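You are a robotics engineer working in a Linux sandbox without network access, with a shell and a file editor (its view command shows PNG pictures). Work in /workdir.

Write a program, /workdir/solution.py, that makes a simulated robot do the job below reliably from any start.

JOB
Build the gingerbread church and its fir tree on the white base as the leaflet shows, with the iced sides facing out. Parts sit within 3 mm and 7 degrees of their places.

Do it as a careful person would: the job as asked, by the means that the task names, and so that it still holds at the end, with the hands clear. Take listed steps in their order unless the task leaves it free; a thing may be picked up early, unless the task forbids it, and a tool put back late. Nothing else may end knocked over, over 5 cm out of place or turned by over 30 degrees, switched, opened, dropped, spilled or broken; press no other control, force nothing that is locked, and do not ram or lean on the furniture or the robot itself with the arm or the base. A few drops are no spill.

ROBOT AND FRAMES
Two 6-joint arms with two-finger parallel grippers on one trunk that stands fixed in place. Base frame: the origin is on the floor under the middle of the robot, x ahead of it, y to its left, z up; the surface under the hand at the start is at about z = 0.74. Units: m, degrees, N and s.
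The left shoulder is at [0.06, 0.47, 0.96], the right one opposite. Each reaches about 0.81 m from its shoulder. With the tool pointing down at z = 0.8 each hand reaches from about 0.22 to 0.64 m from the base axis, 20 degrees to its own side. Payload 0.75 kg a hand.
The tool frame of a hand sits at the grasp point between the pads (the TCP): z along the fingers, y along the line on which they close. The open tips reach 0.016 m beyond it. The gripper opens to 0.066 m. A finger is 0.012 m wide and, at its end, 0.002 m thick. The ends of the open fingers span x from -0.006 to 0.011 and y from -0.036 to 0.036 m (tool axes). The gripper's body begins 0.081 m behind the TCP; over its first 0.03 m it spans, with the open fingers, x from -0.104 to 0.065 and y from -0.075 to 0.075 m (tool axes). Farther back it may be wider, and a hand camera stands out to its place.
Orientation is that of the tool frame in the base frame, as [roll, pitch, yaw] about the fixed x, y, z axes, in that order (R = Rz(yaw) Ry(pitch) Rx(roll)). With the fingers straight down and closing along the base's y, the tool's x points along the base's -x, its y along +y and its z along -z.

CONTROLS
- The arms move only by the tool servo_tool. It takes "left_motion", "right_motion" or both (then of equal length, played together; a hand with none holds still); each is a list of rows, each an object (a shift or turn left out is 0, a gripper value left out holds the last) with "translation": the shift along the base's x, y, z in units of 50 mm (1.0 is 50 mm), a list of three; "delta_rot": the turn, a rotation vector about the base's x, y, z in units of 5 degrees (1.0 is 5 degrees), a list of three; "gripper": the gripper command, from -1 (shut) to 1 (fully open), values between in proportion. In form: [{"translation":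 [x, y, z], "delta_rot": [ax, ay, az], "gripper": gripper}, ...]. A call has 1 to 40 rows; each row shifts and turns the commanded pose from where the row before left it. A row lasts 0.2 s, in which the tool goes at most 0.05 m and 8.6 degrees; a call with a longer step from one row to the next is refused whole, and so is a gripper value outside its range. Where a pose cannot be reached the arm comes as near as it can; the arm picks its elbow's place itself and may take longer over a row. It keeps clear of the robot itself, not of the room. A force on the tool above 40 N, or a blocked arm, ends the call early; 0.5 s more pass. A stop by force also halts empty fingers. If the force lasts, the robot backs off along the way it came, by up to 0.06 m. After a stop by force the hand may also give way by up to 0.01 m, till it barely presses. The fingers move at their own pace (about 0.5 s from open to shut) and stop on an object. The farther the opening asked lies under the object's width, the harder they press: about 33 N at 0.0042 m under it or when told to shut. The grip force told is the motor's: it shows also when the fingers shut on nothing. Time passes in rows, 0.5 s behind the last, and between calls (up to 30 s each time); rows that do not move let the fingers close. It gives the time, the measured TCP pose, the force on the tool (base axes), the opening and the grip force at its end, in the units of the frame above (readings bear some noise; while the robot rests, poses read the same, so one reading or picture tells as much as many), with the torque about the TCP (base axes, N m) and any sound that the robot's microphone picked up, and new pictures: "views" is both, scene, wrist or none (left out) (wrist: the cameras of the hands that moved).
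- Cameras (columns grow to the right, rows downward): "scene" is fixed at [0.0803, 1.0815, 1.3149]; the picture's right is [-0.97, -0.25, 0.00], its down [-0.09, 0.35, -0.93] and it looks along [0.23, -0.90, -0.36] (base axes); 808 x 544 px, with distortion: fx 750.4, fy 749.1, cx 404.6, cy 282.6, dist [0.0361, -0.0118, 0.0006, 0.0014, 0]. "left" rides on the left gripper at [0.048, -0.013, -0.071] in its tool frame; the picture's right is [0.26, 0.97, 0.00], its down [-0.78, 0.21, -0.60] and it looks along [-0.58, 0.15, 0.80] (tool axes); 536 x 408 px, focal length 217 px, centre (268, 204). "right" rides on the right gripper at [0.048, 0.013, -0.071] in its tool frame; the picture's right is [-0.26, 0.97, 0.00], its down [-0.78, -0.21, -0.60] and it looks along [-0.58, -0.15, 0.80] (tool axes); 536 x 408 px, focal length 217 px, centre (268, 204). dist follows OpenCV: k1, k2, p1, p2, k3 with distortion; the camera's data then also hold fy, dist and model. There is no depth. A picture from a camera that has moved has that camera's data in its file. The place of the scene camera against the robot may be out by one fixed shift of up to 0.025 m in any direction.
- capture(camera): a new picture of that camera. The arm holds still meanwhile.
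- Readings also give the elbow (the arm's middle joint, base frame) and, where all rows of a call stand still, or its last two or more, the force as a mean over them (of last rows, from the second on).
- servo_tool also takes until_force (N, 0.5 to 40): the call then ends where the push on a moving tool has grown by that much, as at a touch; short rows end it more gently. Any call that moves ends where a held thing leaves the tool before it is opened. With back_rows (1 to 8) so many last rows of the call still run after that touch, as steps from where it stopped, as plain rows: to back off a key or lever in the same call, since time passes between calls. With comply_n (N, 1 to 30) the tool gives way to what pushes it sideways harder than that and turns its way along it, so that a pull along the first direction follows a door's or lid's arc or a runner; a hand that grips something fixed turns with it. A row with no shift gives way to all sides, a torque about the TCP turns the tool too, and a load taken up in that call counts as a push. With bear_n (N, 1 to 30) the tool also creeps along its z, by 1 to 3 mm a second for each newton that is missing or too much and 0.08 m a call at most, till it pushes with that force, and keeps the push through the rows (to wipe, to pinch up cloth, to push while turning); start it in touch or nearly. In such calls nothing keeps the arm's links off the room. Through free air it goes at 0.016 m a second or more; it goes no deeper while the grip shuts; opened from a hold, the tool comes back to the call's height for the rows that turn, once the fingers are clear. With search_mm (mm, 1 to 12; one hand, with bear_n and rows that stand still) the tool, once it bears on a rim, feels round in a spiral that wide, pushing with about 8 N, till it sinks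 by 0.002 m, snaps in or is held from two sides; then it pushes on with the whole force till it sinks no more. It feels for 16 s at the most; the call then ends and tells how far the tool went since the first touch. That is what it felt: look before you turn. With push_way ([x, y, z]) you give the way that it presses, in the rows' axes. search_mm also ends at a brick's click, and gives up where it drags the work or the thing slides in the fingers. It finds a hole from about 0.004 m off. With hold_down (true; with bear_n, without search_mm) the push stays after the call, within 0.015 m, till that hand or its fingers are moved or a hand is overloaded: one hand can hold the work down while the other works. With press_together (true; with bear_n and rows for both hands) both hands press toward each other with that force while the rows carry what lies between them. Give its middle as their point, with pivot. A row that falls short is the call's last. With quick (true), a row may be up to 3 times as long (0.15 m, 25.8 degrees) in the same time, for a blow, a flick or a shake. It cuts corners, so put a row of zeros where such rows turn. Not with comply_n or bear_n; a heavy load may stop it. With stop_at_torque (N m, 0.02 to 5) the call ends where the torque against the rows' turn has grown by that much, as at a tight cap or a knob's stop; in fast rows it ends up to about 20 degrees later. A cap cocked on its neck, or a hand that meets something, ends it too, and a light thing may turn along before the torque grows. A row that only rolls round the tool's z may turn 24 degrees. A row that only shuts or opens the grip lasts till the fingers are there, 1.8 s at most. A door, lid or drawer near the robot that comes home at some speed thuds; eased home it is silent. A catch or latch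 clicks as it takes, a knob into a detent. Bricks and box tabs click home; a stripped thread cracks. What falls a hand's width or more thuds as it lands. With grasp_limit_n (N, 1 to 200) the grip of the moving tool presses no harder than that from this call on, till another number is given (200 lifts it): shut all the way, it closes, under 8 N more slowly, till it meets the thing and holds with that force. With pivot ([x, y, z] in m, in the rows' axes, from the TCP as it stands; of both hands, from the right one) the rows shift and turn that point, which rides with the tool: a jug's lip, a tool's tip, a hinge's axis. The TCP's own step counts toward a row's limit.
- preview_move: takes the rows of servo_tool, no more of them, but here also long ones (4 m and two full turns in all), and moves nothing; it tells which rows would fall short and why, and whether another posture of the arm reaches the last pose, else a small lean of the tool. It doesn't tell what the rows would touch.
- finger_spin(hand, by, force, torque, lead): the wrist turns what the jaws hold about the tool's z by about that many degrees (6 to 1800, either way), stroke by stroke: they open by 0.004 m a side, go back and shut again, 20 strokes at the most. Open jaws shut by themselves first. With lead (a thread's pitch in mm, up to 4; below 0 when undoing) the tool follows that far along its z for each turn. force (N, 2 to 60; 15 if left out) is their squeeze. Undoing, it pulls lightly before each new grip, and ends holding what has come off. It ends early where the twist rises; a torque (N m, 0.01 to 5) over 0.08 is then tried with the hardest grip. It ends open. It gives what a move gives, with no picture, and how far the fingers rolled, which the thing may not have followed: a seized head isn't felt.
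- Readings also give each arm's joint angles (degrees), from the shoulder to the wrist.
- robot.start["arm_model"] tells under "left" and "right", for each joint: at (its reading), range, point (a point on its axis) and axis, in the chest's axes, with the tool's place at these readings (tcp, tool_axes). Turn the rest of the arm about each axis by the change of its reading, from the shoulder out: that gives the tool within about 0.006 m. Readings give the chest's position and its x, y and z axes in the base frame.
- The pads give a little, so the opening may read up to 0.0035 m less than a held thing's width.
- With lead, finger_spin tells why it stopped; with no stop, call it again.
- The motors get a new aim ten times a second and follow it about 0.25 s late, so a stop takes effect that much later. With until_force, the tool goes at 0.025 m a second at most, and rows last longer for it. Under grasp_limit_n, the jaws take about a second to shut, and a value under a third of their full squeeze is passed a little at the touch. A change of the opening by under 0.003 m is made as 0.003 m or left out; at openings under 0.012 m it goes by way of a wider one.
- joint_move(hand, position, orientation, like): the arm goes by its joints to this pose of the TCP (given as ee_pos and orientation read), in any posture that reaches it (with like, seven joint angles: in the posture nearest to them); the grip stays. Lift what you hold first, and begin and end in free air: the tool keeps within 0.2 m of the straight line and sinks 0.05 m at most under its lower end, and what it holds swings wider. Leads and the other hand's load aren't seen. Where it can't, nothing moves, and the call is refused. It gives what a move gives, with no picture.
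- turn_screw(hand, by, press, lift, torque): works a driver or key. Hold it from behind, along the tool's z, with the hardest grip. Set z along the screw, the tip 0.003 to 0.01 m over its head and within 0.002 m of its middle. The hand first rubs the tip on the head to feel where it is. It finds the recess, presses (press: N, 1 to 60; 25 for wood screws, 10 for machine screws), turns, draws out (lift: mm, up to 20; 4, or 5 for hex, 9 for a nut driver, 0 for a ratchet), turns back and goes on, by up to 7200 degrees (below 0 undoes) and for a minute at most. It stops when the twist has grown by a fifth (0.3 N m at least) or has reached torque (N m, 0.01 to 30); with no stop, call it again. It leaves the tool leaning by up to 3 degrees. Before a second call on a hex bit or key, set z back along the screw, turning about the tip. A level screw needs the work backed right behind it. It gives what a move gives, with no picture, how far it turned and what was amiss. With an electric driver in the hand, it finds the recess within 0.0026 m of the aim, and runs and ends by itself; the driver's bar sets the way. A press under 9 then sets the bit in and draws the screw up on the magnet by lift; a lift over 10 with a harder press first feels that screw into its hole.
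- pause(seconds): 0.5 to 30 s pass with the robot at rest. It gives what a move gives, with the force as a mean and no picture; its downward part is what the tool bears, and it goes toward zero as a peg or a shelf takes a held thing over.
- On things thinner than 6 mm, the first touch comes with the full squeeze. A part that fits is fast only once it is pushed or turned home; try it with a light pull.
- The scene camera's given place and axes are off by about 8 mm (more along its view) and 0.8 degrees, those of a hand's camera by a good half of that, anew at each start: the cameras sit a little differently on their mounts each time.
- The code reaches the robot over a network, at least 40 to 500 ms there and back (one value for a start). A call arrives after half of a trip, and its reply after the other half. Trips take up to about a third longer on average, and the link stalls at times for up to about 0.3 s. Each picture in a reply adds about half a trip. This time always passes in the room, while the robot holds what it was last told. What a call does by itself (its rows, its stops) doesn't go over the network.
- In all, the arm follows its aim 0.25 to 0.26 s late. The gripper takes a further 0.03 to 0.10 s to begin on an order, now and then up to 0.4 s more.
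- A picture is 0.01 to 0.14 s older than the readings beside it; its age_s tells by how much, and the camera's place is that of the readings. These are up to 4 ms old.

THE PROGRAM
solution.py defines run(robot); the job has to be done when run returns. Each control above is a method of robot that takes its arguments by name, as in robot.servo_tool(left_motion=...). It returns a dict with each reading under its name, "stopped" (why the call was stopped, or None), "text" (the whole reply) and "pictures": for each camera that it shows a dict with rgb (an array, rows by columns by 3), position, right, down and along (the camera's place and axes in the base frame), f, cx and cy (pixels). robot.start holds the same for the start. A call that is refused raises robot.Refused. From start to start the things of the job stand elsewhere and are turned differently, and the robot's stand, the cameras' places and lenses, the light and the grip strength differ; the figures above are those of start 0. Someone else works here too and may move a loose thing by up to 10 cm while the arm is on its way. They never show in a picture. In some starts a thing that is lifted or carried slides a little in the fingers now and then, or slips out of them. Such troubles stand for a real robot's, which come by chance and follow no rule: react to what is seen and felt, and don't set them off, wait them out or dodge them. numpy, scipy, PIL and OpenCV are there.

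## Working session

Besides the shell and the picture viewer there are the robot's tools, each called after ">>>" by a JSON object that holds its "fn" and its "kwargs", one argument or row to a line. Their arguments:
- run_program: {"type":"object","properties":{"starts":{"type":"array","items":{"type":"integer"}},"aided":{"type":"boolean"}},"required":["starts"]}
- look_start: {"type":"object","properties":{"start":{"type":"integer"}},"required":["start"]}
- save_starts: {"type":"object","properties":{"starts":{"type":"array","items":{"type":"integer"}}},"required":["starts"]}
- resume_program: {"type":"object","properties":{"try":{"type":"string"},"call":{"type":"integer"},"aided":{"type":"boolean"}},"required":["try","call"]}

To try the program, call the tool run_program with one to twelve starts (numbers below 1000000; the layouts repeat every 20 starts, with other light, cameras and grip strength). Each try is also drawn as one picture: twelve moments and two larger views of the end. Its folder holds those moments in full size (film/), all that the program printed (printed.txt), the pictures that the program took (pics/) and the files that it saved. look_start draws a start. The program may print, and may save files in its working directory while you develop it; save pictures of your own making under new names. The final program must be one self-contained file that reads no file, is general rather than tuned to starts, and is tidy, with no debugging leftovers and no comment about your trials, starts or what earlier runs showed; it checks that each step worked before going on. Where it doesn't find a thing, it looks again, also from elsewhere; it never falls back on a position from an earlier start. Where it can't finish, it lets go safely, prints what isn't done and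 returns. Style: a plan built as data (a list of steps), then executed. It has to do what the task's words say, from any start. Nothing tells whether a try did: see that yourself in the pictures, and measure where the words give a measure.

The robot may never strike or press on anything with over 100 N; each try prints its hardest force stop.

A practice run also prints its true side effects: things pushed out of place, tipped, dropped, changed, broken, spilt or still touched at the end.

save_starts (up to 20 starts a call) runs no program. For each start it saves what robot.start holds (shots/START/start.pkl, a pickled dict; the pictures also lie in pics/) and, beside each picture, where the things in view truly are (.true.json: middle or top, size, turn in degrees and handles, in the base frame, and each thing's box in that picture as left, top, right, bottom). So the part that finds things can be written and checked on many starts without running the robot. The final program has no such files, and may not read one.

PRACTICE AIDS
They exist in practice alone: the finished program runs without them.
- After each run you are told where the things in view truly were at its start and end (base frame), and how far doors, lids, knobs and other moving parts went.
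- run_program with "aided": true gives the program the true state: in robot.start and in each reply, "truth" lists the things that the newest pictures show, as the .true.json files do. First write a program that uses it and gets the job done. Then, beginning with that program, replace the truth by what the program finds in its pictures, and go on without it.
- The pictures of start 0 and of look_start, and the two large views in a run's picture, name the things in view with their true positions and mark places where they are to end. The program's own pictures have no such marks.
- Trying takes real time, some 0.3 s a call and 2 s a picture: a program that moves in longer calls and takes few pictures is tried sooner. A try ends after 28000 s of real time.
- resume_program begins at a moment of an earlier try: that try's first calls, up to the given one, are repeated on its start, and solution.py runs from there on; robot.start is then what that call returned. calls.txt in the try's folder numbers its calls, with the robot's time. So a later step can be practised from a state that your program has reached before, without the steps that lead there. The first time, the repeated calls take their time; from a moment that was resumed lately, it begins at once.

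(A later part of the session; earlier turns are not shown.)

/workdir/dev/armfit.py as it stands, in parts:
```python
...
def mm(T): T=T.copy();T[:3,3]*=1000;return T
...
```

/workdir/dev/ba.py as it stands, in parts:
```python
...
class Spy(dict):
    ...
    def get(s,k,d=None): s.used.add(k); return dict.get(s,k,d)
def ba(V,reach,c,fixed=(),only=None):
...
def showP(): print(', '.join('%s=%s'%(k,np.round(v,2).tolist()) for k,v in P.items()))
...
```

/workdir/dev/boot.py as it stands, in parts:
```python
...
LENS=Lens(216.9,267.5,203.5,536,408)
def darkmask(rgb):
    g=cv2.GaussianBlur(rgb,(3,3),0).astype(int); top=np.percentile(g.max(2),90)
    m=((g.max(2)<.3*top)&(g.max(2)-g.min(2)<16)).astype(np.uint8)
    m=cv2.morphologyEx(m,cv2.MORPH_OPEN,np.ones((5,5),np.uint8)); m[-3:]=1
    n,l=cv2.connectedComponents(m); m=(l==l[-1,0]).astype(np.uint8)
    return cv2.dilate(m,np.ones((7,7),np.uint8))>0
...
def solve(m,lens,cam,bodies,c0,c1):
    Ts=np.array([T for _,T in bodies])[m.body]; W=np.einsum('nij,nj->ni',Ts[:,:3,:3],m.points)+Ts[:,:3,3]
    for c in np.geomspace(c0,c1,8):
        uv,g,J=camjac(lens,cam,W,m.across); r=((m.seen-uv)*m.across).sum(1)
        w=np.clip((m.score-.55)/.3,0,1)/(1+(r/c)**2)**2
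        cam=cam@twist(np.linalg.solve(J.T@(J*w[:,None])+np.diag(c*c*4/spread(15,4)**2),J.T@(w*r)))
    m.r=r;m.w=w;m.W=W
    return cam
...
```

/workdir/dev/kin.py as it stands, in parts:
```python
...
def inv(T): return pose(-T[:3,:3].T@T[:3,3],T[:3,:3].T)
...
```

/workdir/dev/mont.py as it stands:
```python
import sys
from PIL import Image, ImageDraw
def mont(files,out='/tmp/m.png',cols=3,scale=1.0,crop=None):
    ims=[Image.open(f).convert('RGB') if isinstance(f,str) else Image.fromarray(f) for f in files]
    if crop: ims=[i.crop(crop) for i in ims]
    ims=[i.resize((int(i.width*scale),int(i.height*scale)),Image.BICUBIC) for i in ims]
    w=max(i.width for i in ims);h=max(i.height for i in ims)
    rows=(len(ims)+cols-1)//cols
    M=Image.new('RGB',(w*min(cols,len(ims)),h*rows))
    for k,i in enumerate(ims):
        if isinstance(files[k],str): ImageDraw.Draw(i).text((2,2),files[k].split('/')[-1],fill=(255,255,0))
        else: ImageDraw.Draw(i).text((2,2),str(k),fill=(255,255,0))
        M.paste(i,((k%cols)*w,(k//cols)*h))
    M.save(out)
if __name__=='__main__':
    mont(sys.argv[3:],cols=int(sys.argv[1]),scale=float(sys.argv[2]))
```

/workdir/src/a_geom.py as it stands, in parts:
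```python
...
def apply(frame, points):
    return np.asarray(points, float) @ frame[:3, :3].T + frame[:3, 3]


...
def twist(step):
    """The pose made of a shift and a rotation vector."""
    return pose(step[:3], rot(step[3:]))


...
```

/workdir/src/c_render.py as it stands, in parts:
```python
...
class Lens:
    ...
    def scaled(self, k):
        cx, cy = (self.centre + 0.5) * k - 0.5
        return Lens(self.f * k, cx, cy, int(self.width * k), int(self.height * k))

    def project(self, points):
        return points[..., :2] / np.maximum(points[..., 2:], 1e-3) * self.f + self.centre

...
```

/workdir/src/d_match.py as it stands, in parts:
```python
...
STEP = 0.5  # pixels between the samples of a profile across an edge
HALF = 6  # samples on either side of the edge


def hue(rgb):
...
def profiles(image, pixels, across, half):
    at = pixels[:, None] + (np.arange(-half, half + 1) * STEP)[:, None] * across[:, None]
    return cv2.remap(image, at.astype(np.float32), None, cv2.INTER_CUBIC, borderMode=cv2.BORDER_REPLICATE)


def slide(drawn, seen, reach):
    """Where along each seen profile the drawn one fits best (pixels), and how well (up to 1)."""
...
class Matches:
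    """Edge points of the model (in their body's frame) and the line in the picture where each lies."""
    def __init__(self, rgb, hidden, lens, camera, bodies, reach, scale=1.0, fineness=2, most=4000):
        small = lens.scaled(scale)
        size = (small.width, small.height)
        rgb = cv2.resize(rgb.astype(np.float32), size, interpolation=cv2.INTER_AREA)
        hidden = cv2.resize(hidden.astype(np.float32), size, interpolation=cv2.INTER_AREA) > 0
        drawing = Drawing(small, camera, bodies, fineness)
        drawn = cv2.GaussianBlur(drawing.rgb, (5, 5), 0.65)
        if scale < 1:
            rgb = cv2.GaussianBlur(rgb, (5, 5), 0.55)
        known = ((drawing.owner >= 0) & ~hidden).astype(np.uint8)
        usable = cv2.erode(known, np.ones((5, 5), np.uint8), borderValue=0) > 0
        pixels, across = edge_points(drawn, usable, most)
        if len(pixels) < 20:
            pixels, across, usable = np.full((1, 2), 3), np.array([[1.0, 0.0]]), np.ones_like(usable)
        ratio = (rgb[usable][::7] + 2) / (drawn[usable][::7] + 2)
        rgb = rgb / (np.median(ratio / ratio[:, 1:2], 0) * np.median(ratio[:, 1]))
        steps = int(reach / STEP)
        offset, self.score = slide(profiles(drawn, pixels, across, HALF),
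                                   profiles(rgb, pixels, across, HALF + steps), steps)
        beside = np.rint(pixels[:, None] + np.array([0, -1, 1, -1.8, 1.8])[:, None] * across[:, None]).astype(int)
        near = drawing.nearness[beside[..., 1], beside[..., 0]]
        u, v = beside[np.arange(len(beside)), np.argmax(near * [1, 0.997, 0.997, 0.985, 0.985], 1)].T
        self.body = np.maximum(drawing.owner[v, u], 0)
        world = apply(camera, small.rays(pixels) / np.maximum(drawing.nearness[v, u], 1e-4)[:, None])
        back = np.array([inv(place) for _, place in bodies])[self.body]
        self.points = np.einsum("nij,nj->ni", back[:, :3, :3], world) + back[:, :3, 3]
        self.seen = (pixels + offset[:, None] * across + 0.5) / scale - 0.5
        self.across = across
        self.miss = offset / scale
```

View /tmp/m.png

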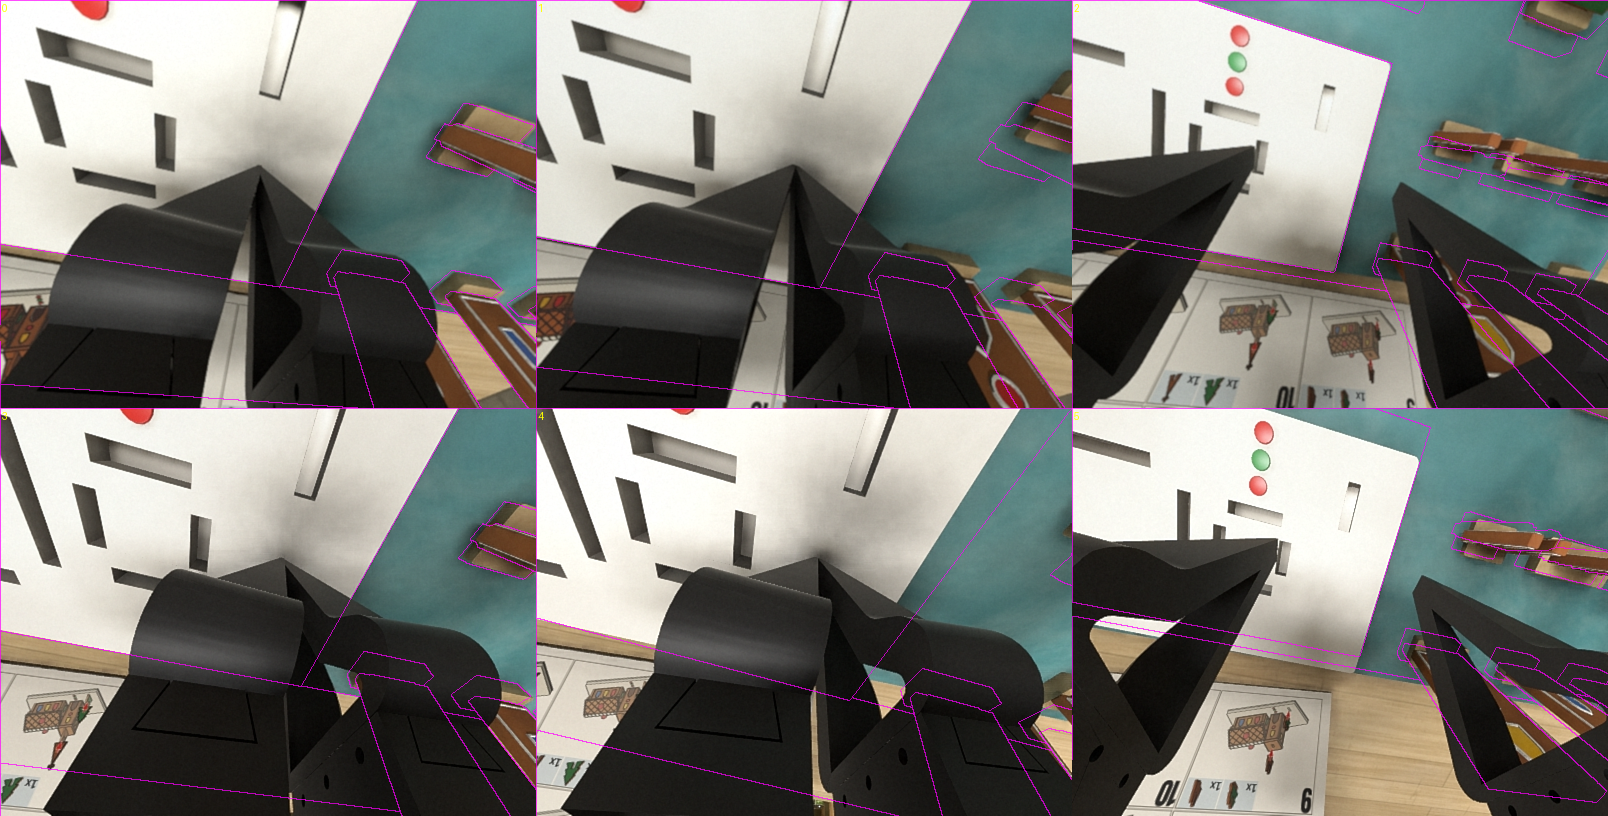

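```bash
cd /workdir/dev && cat ba.py t2.py; python3 - <<'E'
import json
for t in json.load(open('/workdir/shots/0/pics/000_scene.true.json'))['things']: print(t)
E
```

```text
from boot import *
import copy
def flat(P): return [(k,i) for k in P for i in range(np.size(P[k]))]
def bump(P,k,i,d):
    a=np.array(P[k],float); a.reshape(-1)[i]+=d; P[k]=a.tolist()
class Spy(dict):
    def __getitem__(s,k): s.used.add(k); return dict.__getitem__(s,k)
    def get(s,k,d=None): s.used.add(k); return dict.get(s,k,d)
def ba(V,reach,c,fixed=(),only=None):
    keys=[x for x in flat(P) if x[0] not in fixed and (only is None or x[0] in only)]; M={};DT={};DH={}
    for n,f in SHAPES.items():
        s=Spy(P);s.used=set();M[n]=Mesh(f(s)); DT[n]={}
        for j,(k,i) in enumerate(keys):
            if k in s.used:
                Q=copy.deepcopy(P);bump(Q,k,i,.01);m=Mesh(f(Q)); DT[n][j]=((m.tails-M[n].tails)*100,(m.heads-M[n].heads)*100)
    H=np.zeros((len(keys),)*2);b=np.zeros(len(keys));tot=[]
    for v in V:
        pl=v.get('places') or places(v.get('lid',(379,-414,62))); B=[(M[n],T) for n,T in pl]; rgb=v['c']['rgb']; lens=v.get('lens',LENS)
        m=Matches(rgb,darkmask(rgb),lens,v['cam'],B,reach,1,3,8000); v['cam']=cam=solve(m,lens,v['cam'],B,c*1.5,c)
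        uv,g,J=camjac(lens,cam,m.W,m.across); r=((m.seen-uv)*m.across).sum(1); w=m.w; v['q']=(w>.3).mean(); tot.append((v['q'],np.median(np.abs(r[m.score>.7]))))
        K=np.zeros((len(r),len(keys)))
        for bi in np.unique(m.body):
            n,T=pl[bi]; s=np.nonzero(m.body==bi)[0]; me=M[n]; loc=inv(cam)@T
            X=m.points[s][:,None]-me.tails; d=me.heads-me.tails; t=np.clip((X*d).sum(2)/np.maximum((d*d).sum(1),1e-9),0,1); E=X-t[...,None]*d
            ray=m.points[s]-inv(loc)[:3,3]; ray/=np.linalg.norm(ray,axis=1)[:,None]; al=(E*ray[:,None]).sum(2)
            gl=g[s]@loc[:3,:3]; gn=gl/np.linalg.norm(gl,axis=1)[:,None]
            cost=(E*E).sum(2)-.9*al**2+6*(gn@(d/np.maximum(np.linalg.norm(d,axis=1),1e-9)[:,None]).T)**2
            e=cost.argmin(1); t=t[np.arange(len(s)),e][:,None]
            for j,(dt,dh) in DT[n].items(): K[s,j]=((dt[e]*(1-t)+dh[e]*t)*gl).sum(1)
        A=np.linalg.inv(J.T@(J*w[:,None])+1e-3*np.eye(6)); C=K.T@(J*w[:,None])
        H+=K.T@(K*w[:,None])-C@A@C.T; b+=K.T@(w*r)-C@A@(J.T@(w*r)); v['bs']=(A,C)
    x=np.linalg.solve(H+3*np.eye(len(b)),b)
    for (k,i),d in zip(keys,x): bump(P,k,i,d)
    for v in V: A,C=v.pop('bs'); v['cam']=v['cam']@twist(-A@C.T@x)
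    print('q,med',np.mean(tot,0),'step',np.abs(x).max(),keys[np.abs(x).argmax()])
def showP(): print(', '.join('%s=%s'%(k,np.round(v,2).tolist()) for k,v in P.items()))
if __name__=='__main__':
    V=pickle.load(open('V.pkl','rb'))
    for reach,c in eval(sys.argv[1]): ba(V,reach,c)
    showP(); json.dump(P,open('P.json','w')); pickle.dump(V,open('V.pkl','wb'))
from ba import *
V=pickle.load(open('V.pkl','rb'));W=[w for w in pickle.load(open('W.pkl','rb')) if w['q']>.55]
def intr(v):
    B=list(kit(P,v.get('lid',(379,-414,62))).values());rgb=v['c']['rgb'];lens=v.get('lens',LENS)
    m=Matches(rgb,darkmask(rgb),lens,v['cam'],B,2,1,3,8000); cam=solve(m,lens,v['cam'],B,1,.7)
    uv,g,J=camjac(lens,cam,m.W,m.across); d=uv-lens.centre; a=(d*m.across).sum(1)
    J=np.c_[J,a/100,a*(d*d).sum(1)/lens.f**2/100,m.across]
    return np.linalg.solve(J.T@(J*m.w[:,None])+1e-3*np.eye(10),J.T@(m.w*m.r))[6:]
X=np.array([intr(v) for v in V]);print('V',np.median(X,0),X.std(0))
X=np.array([intr(v) for v in W if v['hand']!='scene']);print('W',np.median(X,0),X.std(0))
P0=copy.deepcopy(P)
for name,S in [('near',V),('far',[w for w in W if w['hand']!='scene']),('scene',[w for w in W if w['hand']=='scene'])]:
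    P.update(copy.deepcopy(P0))
    for _ in range(2): ba(S,2.5,.8)
    print(name,{k:np.round(P[k],2).tolist() for k in 'sw narl widl gabl lonl treel bl bw bh sd t rt tab hh bx by bead beadh math'.split()})
{'name': 'gingerbread gable wall', 'centre': [0.53, -0.27, 0.802], 'size': [0.132, 0.008, 0.104], 'yaw': -90.0, 'tilt': 0, 'foot_top_z': [0.75, 0.854], 'box': [357, 241, 380, 292]}
{'name': 'gingerbread gable wall', 'centre': [0.53, -0.415, 0.802], 'size': [0.132, 0.008, 0.104], 'yaw': -90.0, 'tilt': 0, 'foot_top_z': [0.75, 0.854], 'box': [379, 220, 399, 268]}
{'name': 'gingerbread long wall', 'centre': [0.44, -0.285, 0.785], 'size': [0.112, 0.008, 0.07], 'yaw': -90.0, 'tilt': 0, 'foot_top_z': [0.75, 0.82], 'box': [406, 249, 424, 296]}
{'name': 'gingerbread long wall', 'centre': [0.44, -0.425, 0.785], 'size': [0.112, 0.008, 0.07], 'yaw': -90.0, 'tilt': 0, 'foot_top_z': [0.75, 0.82], 'box': [423, 229, 439, 271]}
{'name': 'gingerbread narrow tower wall', 'centre': [0.53, 0.34, 0.813], 'size': [0.042, 0.008, 0.127], 'yaw': -90.0, 'tilt': 0, 'foot_top_z': [0.75, 0.877], 'box': [206, 365, 236, 463]}
{'name': 'gingerbread narrow tower wall', 'centre': [0.53, 0.255, 0.813], 'size': [0.042, 0.008, 0.127], 'yaw': -90.0, 'tilt': 0, 'foot_top_z': [0.75, 0.877], 'box': [239, 337, 264, 427]}
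{'name': 'gingerbread wide tower wall', 'centre': [0.53, 0.165, 0.813], 'size': [0.054, 0.008, 0.127], 'yaw': -90.0, 'tilt': 0, 'foot_top_z': [0.75, 0.877], 'box': [266, 309, 291, 396]}
{'name': 'gingerbread wide tower wall', 'centre': [0.425, 0.325, 0.813], 'size': [0.054, 0.008, 0.127], 'yaw': -90.0, 'tilt': 0, 'foot_top_z': [0.75, 0.877], 'box': [291, 368, 318, 471]}
{'name': 'gingerbread spire foot', 'centre': [0.425, 0.17, 0.779], 'size': [0.05, 0.008, 0.058], 'yaw': -90.0, 'tilt': 0, 'foot_top_z': [0.75, 0.807], 'box': [339, 366, 355, 410]}
{'name': 'gingerbread spire top', 'centre': [0.425, 0.245, 0.804], 'size': [0.05, 0.008, 0.109], 'yaw': -90.0, 'tilt': 0, 'foot_top_z': [0.75, 0.859], 'box': [321, 360, 338, 436]}
{'name': 'gingerbread fir tree foot', 'centre': [0.315, 0.21, 0.777], 'size': [0.058, 0.008, 0.055], 'yaw': -90.0, 'tilt': 0, 'foot_top_z': [0.75, 0.805], 'box': [406, 390, 422, 434]}
{'name': 'gingerbread fir tree top', 'centre': [0.315, 0.31, 0.787], 'size': [0.058, 0.008, 0.074], 'yaw': -90.0, 'tilt': 0, 'foot_top_z': [0.75, 0.824], 'box': [386, 421, 402, 479]}
{'name': 'gingerbread roof', 'centre': [0.3, -0.15, 0.762], 'size': [0.146, 0.066, 0.025], 'yaw': -90.0, 'tilt': 0, 'foot_top_z': [0.75, 0.775], 'box': [446, 304, 497, 344]}
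{'name': 'gingerbread roof', 'centre': [0.3, 0.04, 0.762], 'size': [0.146, 0.066, 0.025], 'yaw': -90.0, 'tilt': 0, 'foot_top_z': [0.75, 0.775], 'box': [419, 348, 479, 400]}
{'name': 'peppermint stick', 'centre': [0.295, -0.38, 0.763], 'size': [0.13, 0.01, 0.01], 'yaw': -90.0, 'tilt': 0, 'foot_top_z': [0.758, 0.768], 'box': [487, 263, 502, 288]}
{'name': 'gingerbread tower lid', 'centre': [0.38, -0.345, 0.757], 'size': [0.058, 0.064, 0.015], 'yaw': 160.0, 'tilt': 0, 'foot_top_z': [0.75, 0.765], 'box': [431, 269, 470, 288]}
```

```bash
cd /workdir/dev && export OPENBLAS_NUM_THREADS=1 && cat > t6.py <<'E'
from ba import *
V=pickle.load(open('V.pkl','rb'));W=[w for w in pickle.load(open('W.pkl','rb')) if w['q']>.55]
# average edge profile base-vs-mat
import d_match
for v in [V[3],V[10],V[20],V[25]]+W[:9]:
    B=list(kit(P).values());rgb=v['c']['rgb'];lens=v.get('lens',LENS)
    m=Matches(rgb,darkmask(rgb),lens,v['cam'],B,2,1,3,8000)
    k=(m.body==2)&(m.score>.8)&(np.abs(m.points[:,2]-18)<.7)
    p=profiles(rgb.astype(np.float32),m.seen[k],m.across[k],10)[...,0]
    if len(p)<30: continue
    p=np.where((p[:,0]>p[:,-1])[:,None],p[:,::-1],p); p=p[(p[:,-1]-p[:,0]>90)&(np.abs(p[:,0]-p[:,4])<6)]
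    print(v['hand'][0],len(p),np.round(p.mean(0)).astype(int))
E
python3 t6.py
```

```text
Traceback (most recent call last):
  File "/workdir/dev/t6.py", line 9, in <module>
    p=profiles(rgb.astype(np.float32),m.seen[k],m.across[k],10)[...,0]
      ~~~~~~~~^^^^^^^^^^^^^^^^^^^^^^^^^^^^^^^^^^^^^^^^^^^^^^^^^
  File "/workdir/src/d_match.py", line 35, in profiles
    return cv2.remap(image, at.astype(np.float32), None, cv2.INTER_CUBIC, borderMode=cv2.BORDER_REPLICATE)
           ~~~~~~~~~^^^^^^^^^^^^^^^^^^^^^^^^^^^^^^^^^^^^^^^^^^^^^^^^^^^^^^^^^^^^^^^^^^^^^^^^^^^^^^^^^^^^^^
cv2.error: OpenCV(4.12.0) /io/opencv/modules/imgproc/src/imgwarp.cpp:1703: error: (-215:Assertion failed) !_map1.empty() in function 'remap'
```

```bash
cd /workdir/dev && export OPENBLAS_NUM_THREADS=1 && sed -i 's/^    p=profiles/    if k.sum()<30: continue\n    p=profiles/' t6.py && python3 t6.py
```

```text
l 528 [ 82  81  81  82  82  81  82  87 104 132 168 206 228 241 244 244 243 242 242 242 242]
r 546 [ 67  67  67  67  67  67  67  70  82 100 130 156 176 188 191 192 191 190 190 190 190]
r 153 [ 64  64  64  64  64  64  64  69  80 104 130 160 177 189 192 193 192 191 191 191 191]
s 65 [ 57  56  55  56  58  60  61  62  73  95 128 160 182 191 189 188 187 186 186 186 185]
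l 345 [ 67  67  67  67  66  64  63  65  78 101 133 169 191 202 201 200 199 198 198 198 198]
r 139 [ 84  83  82  83  82  81  77  70  80 112 168 222 253 257 251 249 249 248 248 248 248]
s 40 [ 92  93  94  94  94  93  92  92 101 134 178 225 250 260 255 255 254 254 254 254 253]
l 395 [ 94  94  94  94  94  93  96 103 118 145 174 207 228 244 248 249 249 248 248 248 248]
s 54 [ 66  67  67  68  68  66  66  67  82 115 160 205 233 245 241 241 239 239 239 239 239]
l 214 [ 66  66  65  64  65  66  70  75  87 109 136 164 182 193 195 195 194 194 194 193 193]
r 92 [ 57  54  55  56  57  57  58  56  68  96 136 180 206 217 214 211 210 209 209 209 210]
s 104 [103 102 103 104 104 102 101  99 109 142 191 234 253 258 255 255 254 255 255 255 254]
```

```bash
cd /workdir/dev && export OPENBLAS_NUM_THREADS=1 && python3 - <<'E'
p='/workdir/src/d_match.py'; s=open(p).read()
s=s.replace('''HALF = 6  # samples on either side of the edge
''','''HALF = 6  # samples on either side of the edge
GLARE = 0.4  # pixels by which a bright patch spreads over a black one
''')
s=s.replace('''        offset, self.score = slide(profiles(drawn, pixels, across, HALF),
                                   profiles(rgb, pixels, across, HALF + steps), steps)
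''','''        wanted = profiles(drawn, pixels, across, HALF)
        offset, self.score = slide(wanted, profiles(rgb, pixels, across, HALF + steps), steps)
        before, after = wanted[:, HALF - 3].sum(1), wanted[:, HALF + 3].sum(1)
        offset += GLARE * scale * (after - before) / (after + before + 1)
''')
open(p,'w').write(s)
E
cat > t7.py <<'E'
from ba import *
import d_match
V=pickle.load(open('V.pkl','rb'));W=[w for w in pickle.load(open('W.pkl','rb')) if w['q']>.55 and w['hand']!='scene'][::2]
P0=copy.deepcopy(P)
for g in eval(sys.argv[1]):
  d_match.GLARE=g
  for name,S in [('near',V),('far',W)]:
    P.update(copy.deepcopy(P0))
    for _ in range(3): ba(S,2.5,.8)
    print(g,name,{k:np.round(P[k],2).tolist() for k in 'sw narl widl gabl lonl treel bl bw bh sd t rt tab hh bead beadh lids'.split()})
E
(python3 t7.py "[0,.8]" > /tmp/a & python3 t7.py "[.4,1.2]" > /tmp/b; wait); cat /tmp/a /tmp/b | awk 'NR%4==3||NR%4==0'
```

```text
q,med [0.76 0.17] step 0.5322151091927926 ('math', 0)
0 near {'sw': 8.14, 'narl': 24.4, 'widl': 36.48, 'gabl': 56.62, 'lonl': 80.58, 'treel': 30.74, 'bl': 150.27, 'bw': 85.25, 'bh': 18.12, 'sd': 11.17, 't': 7.39, 'rt': 8.21, 'tab': 12.15, 'hh': 11.6, 'bead': 1.62, 'beadh': 1.77, 'lids': [8.27, 20.67]}
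q,med [0.76 0.09] step 0.35841568162846776 ('sfi', 1)
0 far {'sw': 8.07, 'narl': 24.05, 'widl': 36.22, 'gabl': 56.31, 'lonl': 80.41, 'treel': 30.24, 'bl': 150.31, 'bw': 85.33, 'bh': 17.73, 'sd': 10.74, 't': 7.34, 'rt': 8.14, 'tab': 12.55, 'hh': 10.83, 'bead': 1.78, 'beadh': 1.65, 'lids': [8.24, 20.63]}
q,med [0.72 0.18] step 0.20626127248408135 ('bead', 0)
0.8 near {'sw': 8.75, 'narl': 25.07, 'widl': 37.14, 'gabl': 57.2, 'lonl': 81.17, 'treel': 31.19, 'bl': 150.0, 'bw': 85.02, 'bh': 18.11, 'sd': 12.46, 't': 7.6, 'rt': 8.14, 'tab': 11.86, 'hh': 11.68, 'bead': 0.85, 'beadh': 1.15, 'lids': [8.79, 21.16]}
q,med [0.68 0.13] step 0.5152905507845504 ('sd', 0)
0.8 far {'sw': 8.93, 'narl': 25.26, 'widl': 37.22, 'gabl': 57.38, 'lonl': 81.3, 'treel': 31.28, 'bl': 149.81, 'bw': 84.97, 'bh': 18.68, 'sd': 13.73, 't': 8.19, 'rt': 8.98, 'tab': 12.67, 'hh': 12.85, 'bead': 0.95, 'beadh': 0.76, 'lids': [8.91, 21.39]}
q,med [0.75 0.15] step 0.3383964175221942 ('math', 0)
0.4 near {'sw': 8.46, 'narl': 24.73, 'widl': 36.83, 'gabl': 56.91, 'lonl': 80.89, 'treel': 30.97, 'bl': 150.13, 'bw': 85.14, 'bh': 18.1, 'sd': 11.84, 't': 7.5, 'rt': 8.18, 'tab': 11.97, 'hh': 11.62, 'bead': 1.23, 'beadh': 1.44, 'lids': [8.54, 20.93]}
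q,med [0.73 0.1 ] step 0.37834387079012066 ('sfi', 1)
0.4 far {'sw': 8.52, 'narl': 24.67, 'widl': 36.72, 'gabl': 56.85, 'lonl': 80.85, 'treel': 30.77, 'bl': 150.04, 'bw': 85.14, 'bh': 18.26, 'sd': 12.35, 't': 7.81, 'rt': 8.59, 'tab': 12.62, 'hh': 11.88, 'bead': 1.33, 'beadh': 1.12, 'lids': [8.6, 21.03]}
q,med [0.67 0.22] step 0.28188041258044105 ('bead', 0)
1.2 near {'sw': 9.02, 'narl': 25.35, 'widl': 37.42, 'gabl': 57.45, 'lonl': 81.41, 'treel': 31.4, 'bl': 149.89, 'bw': 84.93, 'bh': 18.15, 'sd': 13.03, 't': 7.69, 'rt': 8.1, 'tab': 11.82, 'hh': 11.8, 'bead': 0.52, 'beadh': 0.91, 'lids': [9.02, 21.37]}
q,med [0.62 0.16] step 0.8750823204377283 ('sd', 0)
1.2 far {'sw': 9.34, 'narl': 25.82, 'widl': 37.68, 'gabl': 57.92, 'lonl': 81.66, 'treel': 31.76, 'bl': 149.63, 'bw': 84.81, 'bh': 19.0, 'sd': 15.13, 't': 8.44, 'rt': 9.25, 'tab': 12.66, 'hh': 13.75, 'bead': 0.66, 'beadh': 0.53, 'lids': [9.22, 21.68]}
```

```bash
cd /workdir/dev && export OPENBLAS_NUM_THREADS=1 && sed -i 's/^GLARE = 0.4 /GLARE = 0.6 /' ../src/d_match.py && cat > t8.py <<'E'
from ba import *
V=pickle.load(open('V.pkl','rb'));W=[w for w in pickle.load(open('W.pkl','rb')) if w['q']>.55 and w['hand']!='scene'][::3]
for _ in range(4): ba(V+W,2.5,.8)
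showP(); json.dump(P,open('P.json','w')); pickle.dump(V,open('V.pkl','wb'))
E
python3 t8.py > /tmp/a &
cat > fing.py <<'E'
from boot import *
import kin
from scipy.optimize import least_squares
from armfit import mm
MOUNT={h:mm(kin.MOUNT[h]) for h in kin.SG}
S=[]
for s in (4,11):
    L=pickle.load(open(f'/workdir/runs/006_start{s}/log.pkl','rb'))
    S.append(('left',[(r['pictures']['left']['rgb'],r['left_grip_width']*1000) for r in L[1:] if r['tag']=='g']))
    print([w for _,w in S[-1][1]])
for s in range(20):
    d=pickle.load(open(f'/workdir/shots/{s}/start.pkl','rb'))
    for h in kin.SG: S.append((h,[(d['pictures'][h]['rgb'],66.)]))
pickle.dump(S,open('/tmp/S.pkl','wb'))
mont([S[0][1][k][0] for k in (0,1,2,6)]+[S[1][1][k][0] for k in (1,6)],cols=2,scale=1.6,crop=(0,120,536,408))
E
python3 fing.py; wait; cat /tmp/a
```

```text
[0.0, 7.9, 20.0, 32.9, 46.1, 58.0, 66.10000000000001]
[0.0, 8.1, 20.0, 33.099999999999994, 46.1, 58.0, 66.10000000000001]
q,med [0.76 0.19] step 0.7140570100042803 ('sd', 0)
q,med [0.75 0.16] step 0.29282414802608864 ('math', 0)
q,med [0.73 0.16] step 0.2850687708350311 ('math', 0)
q,med [0.71 0.15] step 0.26967377862177466 ('math', 0)
matx0=240.81, matx1=568.62, maty0=-504.87, maty1=388.86, math=5.82, bx=460.05, by=-49.96, bl=150.04, bw=85.08, bh=18.15, sd=12.25, sw=8.64, treex=-111.98, treey=-45.02, treel=31.09, towx=-49.96, towdx=23.01, towdy=26.03, narl=24.94, widl=37.0, navx=57.99, navdx=61.01, navdy=41.05, gabl=57.09, lonl=81.04, dot0=-43.06, dotd=14.98, dotr=6.11, t=7.6, hh=11.65, hw=13.91, hl=6.35, tab=11.91, ins=3.94, bead=0.93, beadh=1.16, lonw=56.0, lonh=70.0, narw=21.0, widw=27.0, towh=127.0, rl=73.0, rw=33.0, rt=8.3, tabx0=190.0, gab=[[44.85, 50.77], [59.23, 57.96], [65.77, 67.38], [60.17, 70.0], [54.82, 64.84]], gabi=[42.14, 15.54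, 70.91, 100.41], gabc=[76.63, 11.95], gabw=[18.01, 7.92, 24.46, 40.96, 54.52], door=[13.02, 17.49, 38.52, 60.49], widc=[75.69, 6.5], widwin=[8.2, 90.47, 104.13, 117.63], narwin=[8.1, 90.53, 104.73, 117.59], narwin2=[4.87, 37.46, 57.03, 65.43], lonwin=[33.0, 9.04, 25.43, 43.11, 58.37], loni=[52.96, 15.51, 67.39], nari=[18.26, 15.5, 124.55], widi=[24.07, 15.64, 124.56], arch=[7.4, 5.64], st=[[4.38, 26.65], [25.0, 0.0], [3.82, 81.15], [11.72, 92.43], [12.0, 100.01]], sti=[[22.55, 2.0], [2.03, 81.98], [9.91, 94.31], [11.0, 98.38], [2.3, 107.15]], sf=[[10.12, 7.29], [12.28, 57.7], [4.63, 32.67]], sfi=[[22.38, 10.03], [10.87, 56.03], [6.34, 31.25]], ft=[[4.75, 23.65], [15.46, 21.48], [23.6, 21.0], [12.16, 43.47], [17.55, 43.0]], ff=[[12.44, 55.0], [4.72, 34.46]], gin=0.88, hsf=[21.19, 7.33], hst=[51.45, 11.86], hft=[59.43, 11.93], lidt=7.94, lids=[8.69, 21.07], plug=[38.0, 42.0], lidi=1.5, gum=[10.51, 9.82, 10.0, 8.16, 15.0, 3.85], crad=[45.05, 4.83, 14.83, 12.73], lat=[34.0, 0.0, 1.5], byaw=0.01
```

View /tmp/m.png

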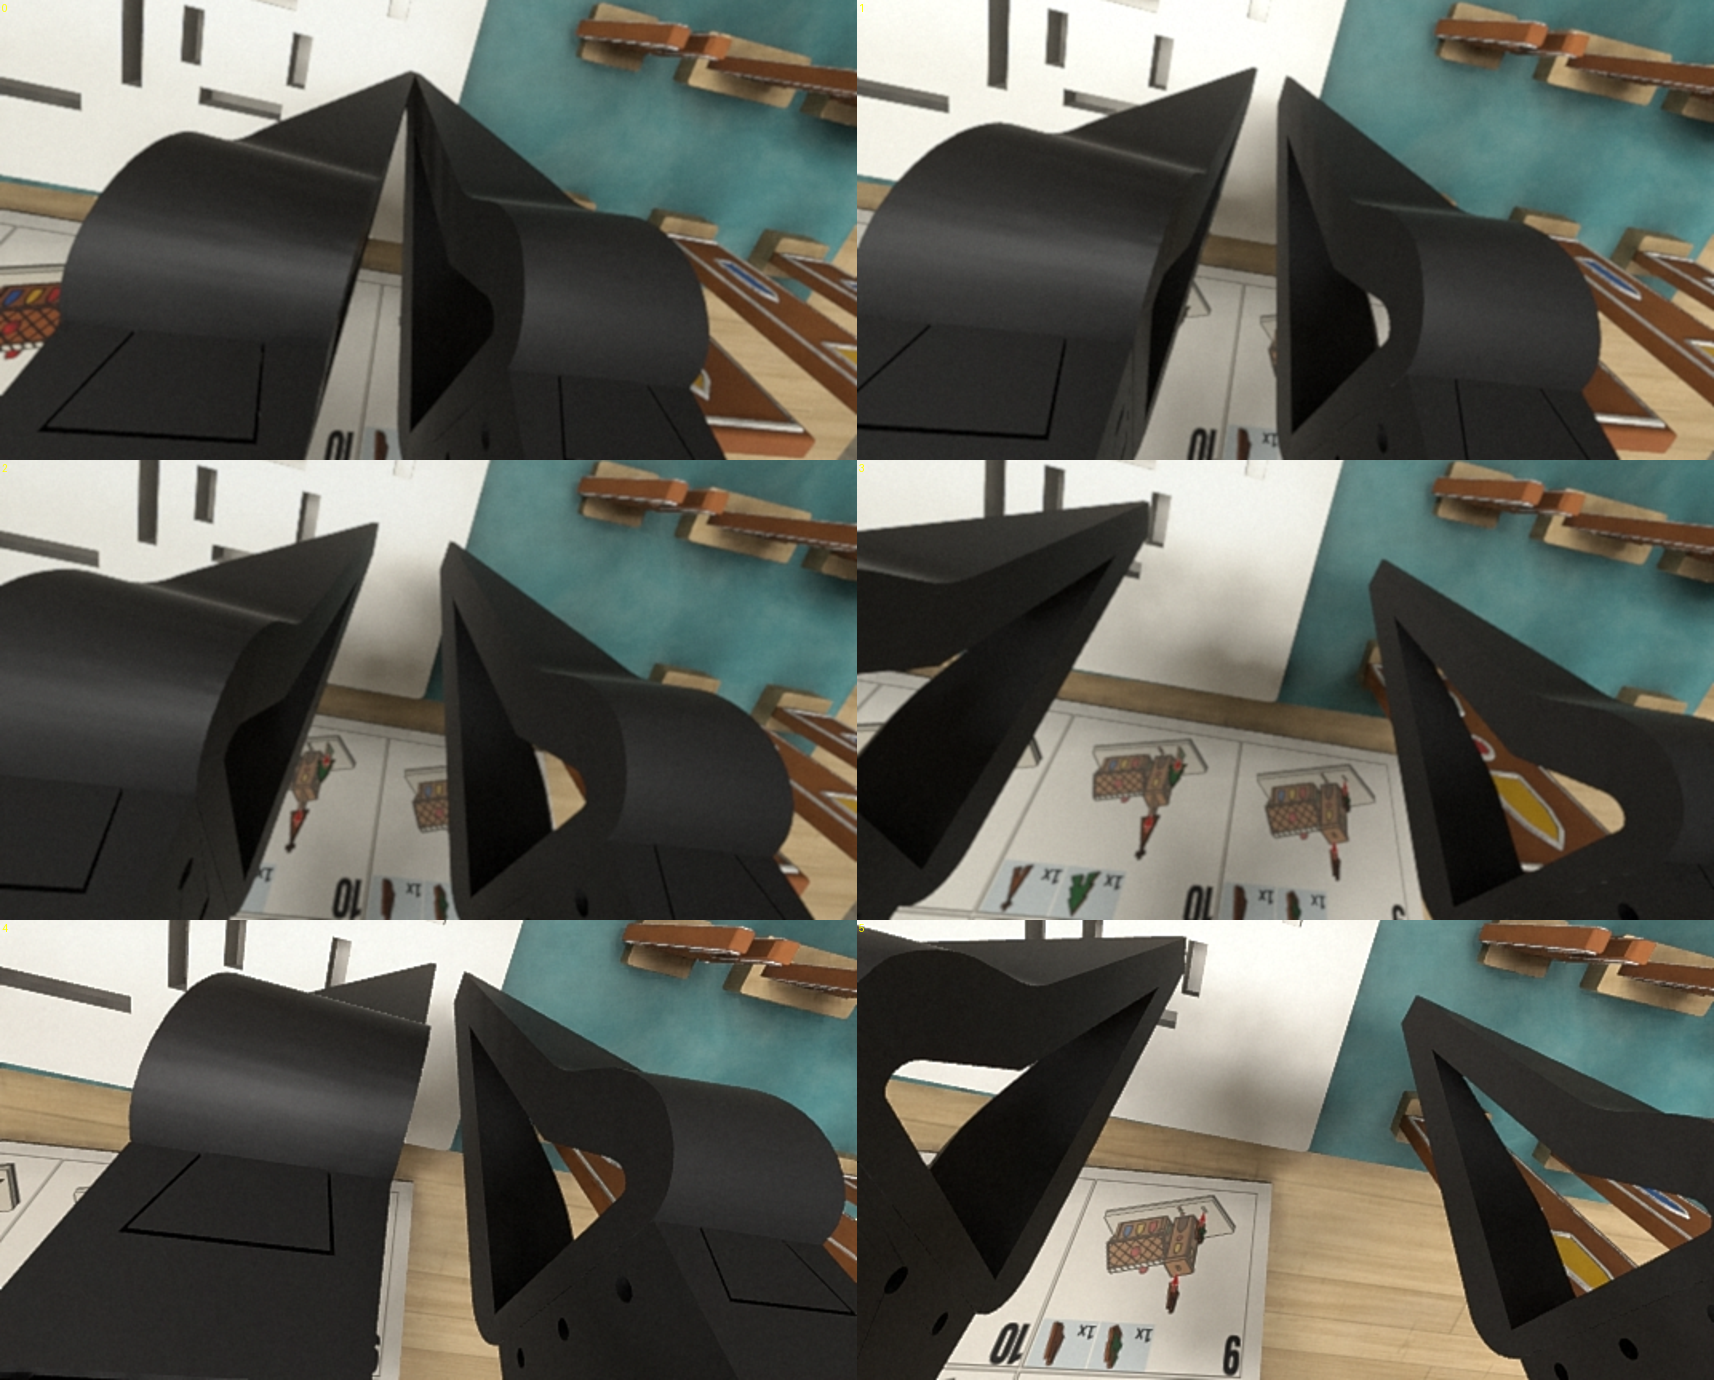

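```bash
cd /workdir/dev && export OPENBLAS_NUM_THREADS=1 && cat > fing2.py <<'E'
from boot import *
import kin
from scipy.optimize import least_squares
from scipy import ndimage as ni
from armfit import mm
MOUNT={h:mm(kin.MOUNT[h]) for h in kin.SG}
S=pickle.load(open('/tmp/S.pkl','rb'))
def sdf(rgb):
    g=cv2.resize(cv2.GaussianBlur(rgb,(3,3),0),None,fx=2,fy=2).astype(int); top=np.percentile(g.max(2),90)
    m=((g.max(2)<.42*top)&(g.max(2)-g.min(2)<20)).astype(np.uint8)
    m=cv2.morphologyEx(m,cv2.MORPH_OPEN,np.ones((5,5),np.uint8))
    n,l,st,_=cv2.connectedComponentsWithStats(m); m=(st[l,4]>20000)&(l>0)
    m=ni.binary_fill_holes(m)
    return (ni.distance_transform_edt(~m)-ni.distance_transform_edt(m)).astype(np.float32)/2
# a,x1,z1,xk,zk,r,xr,zr,inner,t0,slope,ztip
p0=np.array([6,20,-27,20,-42,10,-26,-45,.02,2,.35,16.,0])
def outline(p):
    a,x1,z1,xk,zk,r,xr,zr,i,t0,s,zt,i0=p
    o=np.array([(-a,zt),(a,zt),(x1,z1)]+[(xk+r*np.cos(t),zk+r*np.sin(t)) for t in np.array([50,30,10,-10,-40,-70])*DEG]+[(14,-70),(-14,-70),(xr,zr)])
    return o,np.c_[o[:,0],i0+i*(16-o[:,1]),o[:,1]],np.c_[o[:,0],t0+s*(16-np.maximum(o[:,1],-50)),o[:,1]]
def pts(p,w):
    o,A,B=outline(p); out=[]; n=[3,14,2,1,1,1,1,0,0,0,0,14]
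    for X in (A,B):
        for a,b,k in zip(X,np.roll(X,-1,0),n): out+=[a+(b-a)*(j+.5)/k for j in range(k)]
    for k in range(3,7): out+=[A[k]+(B[k]-A[k])*t for t in (.2,.5,.8)]
    X=np.array(out)+[0,w/2,0]; return np.vstack([X,X*[1,-1,1]])
def mask(p,w,cam,k=2):
    o,A,B=outline(p); m=np.zeros((408*k,536*k),np.uint8)
    for s in (1,-1):
        a,b=[LENS.scaled(k).project(apply(inv(cam),(X+[0,w/2,0])*[1,s,1])) for X in (A,B)]
        for poly in [a,b]+[np.array([a[i],a[i-1],b[i-1],b[i]]) for i in range(len(a))]: cv2.fillPoly(m,[np.rint(np.clip(poly,-2e4,2e4)).astype(np.int32)],1)
    return m
def camof(h,x): return twist(np.r_[x[:3],x[3:]*DEG])@MOUNT[h]
def sel(p,w,cam):
    m=cv2.erode(mask(p,w,cam),np.ones((5,5),np.uint8)); uv=LENS.scaled(2).project(apply(inv(cam),pts(p,w)))
    ok=(uv[:,0]>8)&(uv[:,0]<1064)&(uv[:,1]<790)&(uv[:,1]>0); u=np.rint(np.where(ok[:,None],uv,0)).astype(int)
    return ok&(m[u[:,1],u[:,0]]==0)
def res(p,h,x,D,K,cache=None):
    return np.concatenate([ni.map_coordinates(d,LENS.scaled(2).project(apply(inv(camof(h,x)),(pts(p,w) if cache is None else cache[w])[k])).T[::-1],order=1,mode='nearest') for (d,w),k in zip(D,K)])
DD=[(h,[(sdf(rgb),w) for rgb,w in L]) for h,L in S]
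X=np.zeros((len(S),6));p=p0.copy()
for it,c in enumerate([15,15,10,8,5,4,3,2,2,1.5,1,1,1,1]):
    n=len(p);H=np.zeros((n+X.size,)*2);b=np.zeros(len(H));tot=[]
    ws={w for _,D in DD for _,w in D}; C=[{w:pts(p+e,w) for w in ws} for e in np.vstack([np.zeros(n),np.eye(n)*np.r_[[.2]*8,.004,.2,.004,.2,.2]])]
    for j,(h,D) in enumerate(DD):
        K=[sel(p,w,camof(h,X[j])) for _,w in D]; r=res(p,h,X[j],D,K,C[0])
        J=np.array([(res(p,h,X[j],D,K,cc)-r)/e for cc,e in zip(C[1:],np.r_[[.2]*8,.004,.2,.004,.2,.2])]+[(res(p,h,X[j]+e*.2,D,K,C[0])-r)/.2 for e in np.eye(6)]).T
        w=1/(1+(r/c)**2)**2/c**2; ix=np.r_[:n,n+6*j:n+6*j+6]; H[np.ix_(ix,ix)]+=J.T@(J*w[:,None]); b[ix]-=J.T@(w*r); tot.append(np.median(np.abs(r)))
    sd=np.r_[[4]*8,.05,1,.1,.2,.5,np.tile([3,3,3,.4,.4,.4],len(S))]; x=np.linalg.solve(H+np.diag(1/sd**2),b-np.r_[p-p0,X.ravel()]/sd**2)
    p+=x[:n];X+=x[n:].reshape(-1,6); print(np.round(p,3).tolist(),np.mean(tot))
print(X[:6],X[2::2].mean(0),X[3::2].mean(0),X.std(0),np.abs(X).max(0),np.round(tot,1))
ims=[]
for j,k in [(0,1),(0,6),(1,1),(1,3),(3,0),(8,0)]:
    rgb,w=S[j][1][k]; m=mask(p,w,camof(S[j][0],X[j]),1); im=rgb.copy(); im[m!=cv2.erode(m,np.ones((3,3),np.uint8))]=(255,0,255); ims.append(im)
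mont(ims,cols=3)
pickle.dump((p,X),open('fing.pkl','wb'))
E
python3 fing2.py
```

```text
[6.252, 17.958, -24.76, 18.055, -39.992, 7.569, -21.387, -45.593, 0.05, 1.19, 0.401, 16.086, 0.833] 9.578626
[6.8, 16.468, -24.417, 16.196, -39.927, 6.537, -21.118, -44.999, 0.067, 1.21, 0.4, 16.099, 1.303] 4.7574434
[6.789, 15.895, -24.393, 15.525, -39.516, 5.386, -21.446, -44.771, 0.067, 1.345, 0.396, 16.151, 1.596] 2.75971
[6.765, 15.749, -24.24, 15.804, -39.057, 4.301, -21.09, -44.674, 0.061, 1.466, 0.396, 16.192, 1.787] 2.0016952
[6.75, 15.702, -24.21, 15.965, -38.767, 3.799, -20.907, -44.556, 0.056, 1.509, 0.397, 16.313, 1.969] 1.6831027
[6.802, 15.711, -24.17, 16.017, -38.673, 3.611, -20.721, -44.465, 0.05, 1.528, 0.399, 16.366, 2.211] 1.4492987
[6.876, 15.787, -24.163, 16.113, -38.572, 3.512, -20.578, -44.369, 0.046, 1.566, 0.399, 16.415, 2.42] 1.3031609
[6.95, 15.898, -24.175, 16.248, -38.527, 3.452, -20.461, -44.333, 0.043, 1.649, 0.398, 16.491, 2.599] 1.2082778
[7.039, 16.03, -24.217, 16.408, -38.484, 3.396, -20.372, -44.291, 0.04, 1.732, 0.397, 16.555, 2.763] 1.1491244
[7.139, 16.193, -24.272, 16.605, -38.467, 3.342, -20.291, -44.268, 0.039, 1.817, 0.396, 16.619, 2.915] 1.1192198
[7.25, 16.375, -24.33, 16.779, -38.494, 3.35, -20.181, -44.25, 0.037, 1.895, 0.394, 16.656, 3.072] 1.1121953
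[7.362, 16.551, -24.379, 16.943, -38.513, 3.366, -20.046, -44.232, 0.035, 1.958, 0.393, 16.68, 3.226] 1.1250962
[7.473, 16.72, -24.431, 17.098, -38.525, 3.376, -19.883, -44.233, 0.033, 2.032, 0.392, 16.72, 3.363] 1.133386
[7.588, 16.893, -24.482, 17.265, -38.535, 3.368, -19.725, -44.225, 0.031, 2.111, 0.39, 16.769, 3.512] 1.1281815
[[ 4.6837  5.1275 -3.4962  0.1018  0.3596 -0.0543]
 [-3.4862 -3.2643 -6.5871  0.8585  0.0557  0.5161]
 [-3.4021 -3.274  -0.5006  0.251  -0.2075  0.2639]
 [-5.9515 -2.5001 -0.223  -0.1478 -0.1972  0.259 ]
 [ 2.5679 -1.2077 -8.5048  0.0777 -0.3718  0.2006]
 [-1.5383 -2.3636 -3.1422 -0.3072 -0.3587  0.4423]] [-0.1935 -0.2874 -1.0665  0.2008 -0.1803  0.1227] [-0.5356 -1.6583  0.8415 -0.1115 -0.0868  0.3729] [3.5662 3.0704 3.0103 0.255  0.1968 0.3012] [8.4418 6.9367 8.5048 0.8585 0.5176 0.8738] [0.8 0.8 0.8 1.5 0.9 0.9 0.7 0.8 0.7 1.5 0.6 0.9 0.7 1.  0.9 1.1 0.6 0.6 0.7 1.  1.1 2.1 1.8 4.4 0.7 1.  1.1 1.2 1.6 1.9 0.9 1.8 1.  0.8 0.6 2.4 0.8 0.9 0.8 1.2 0.8 0.8]
```

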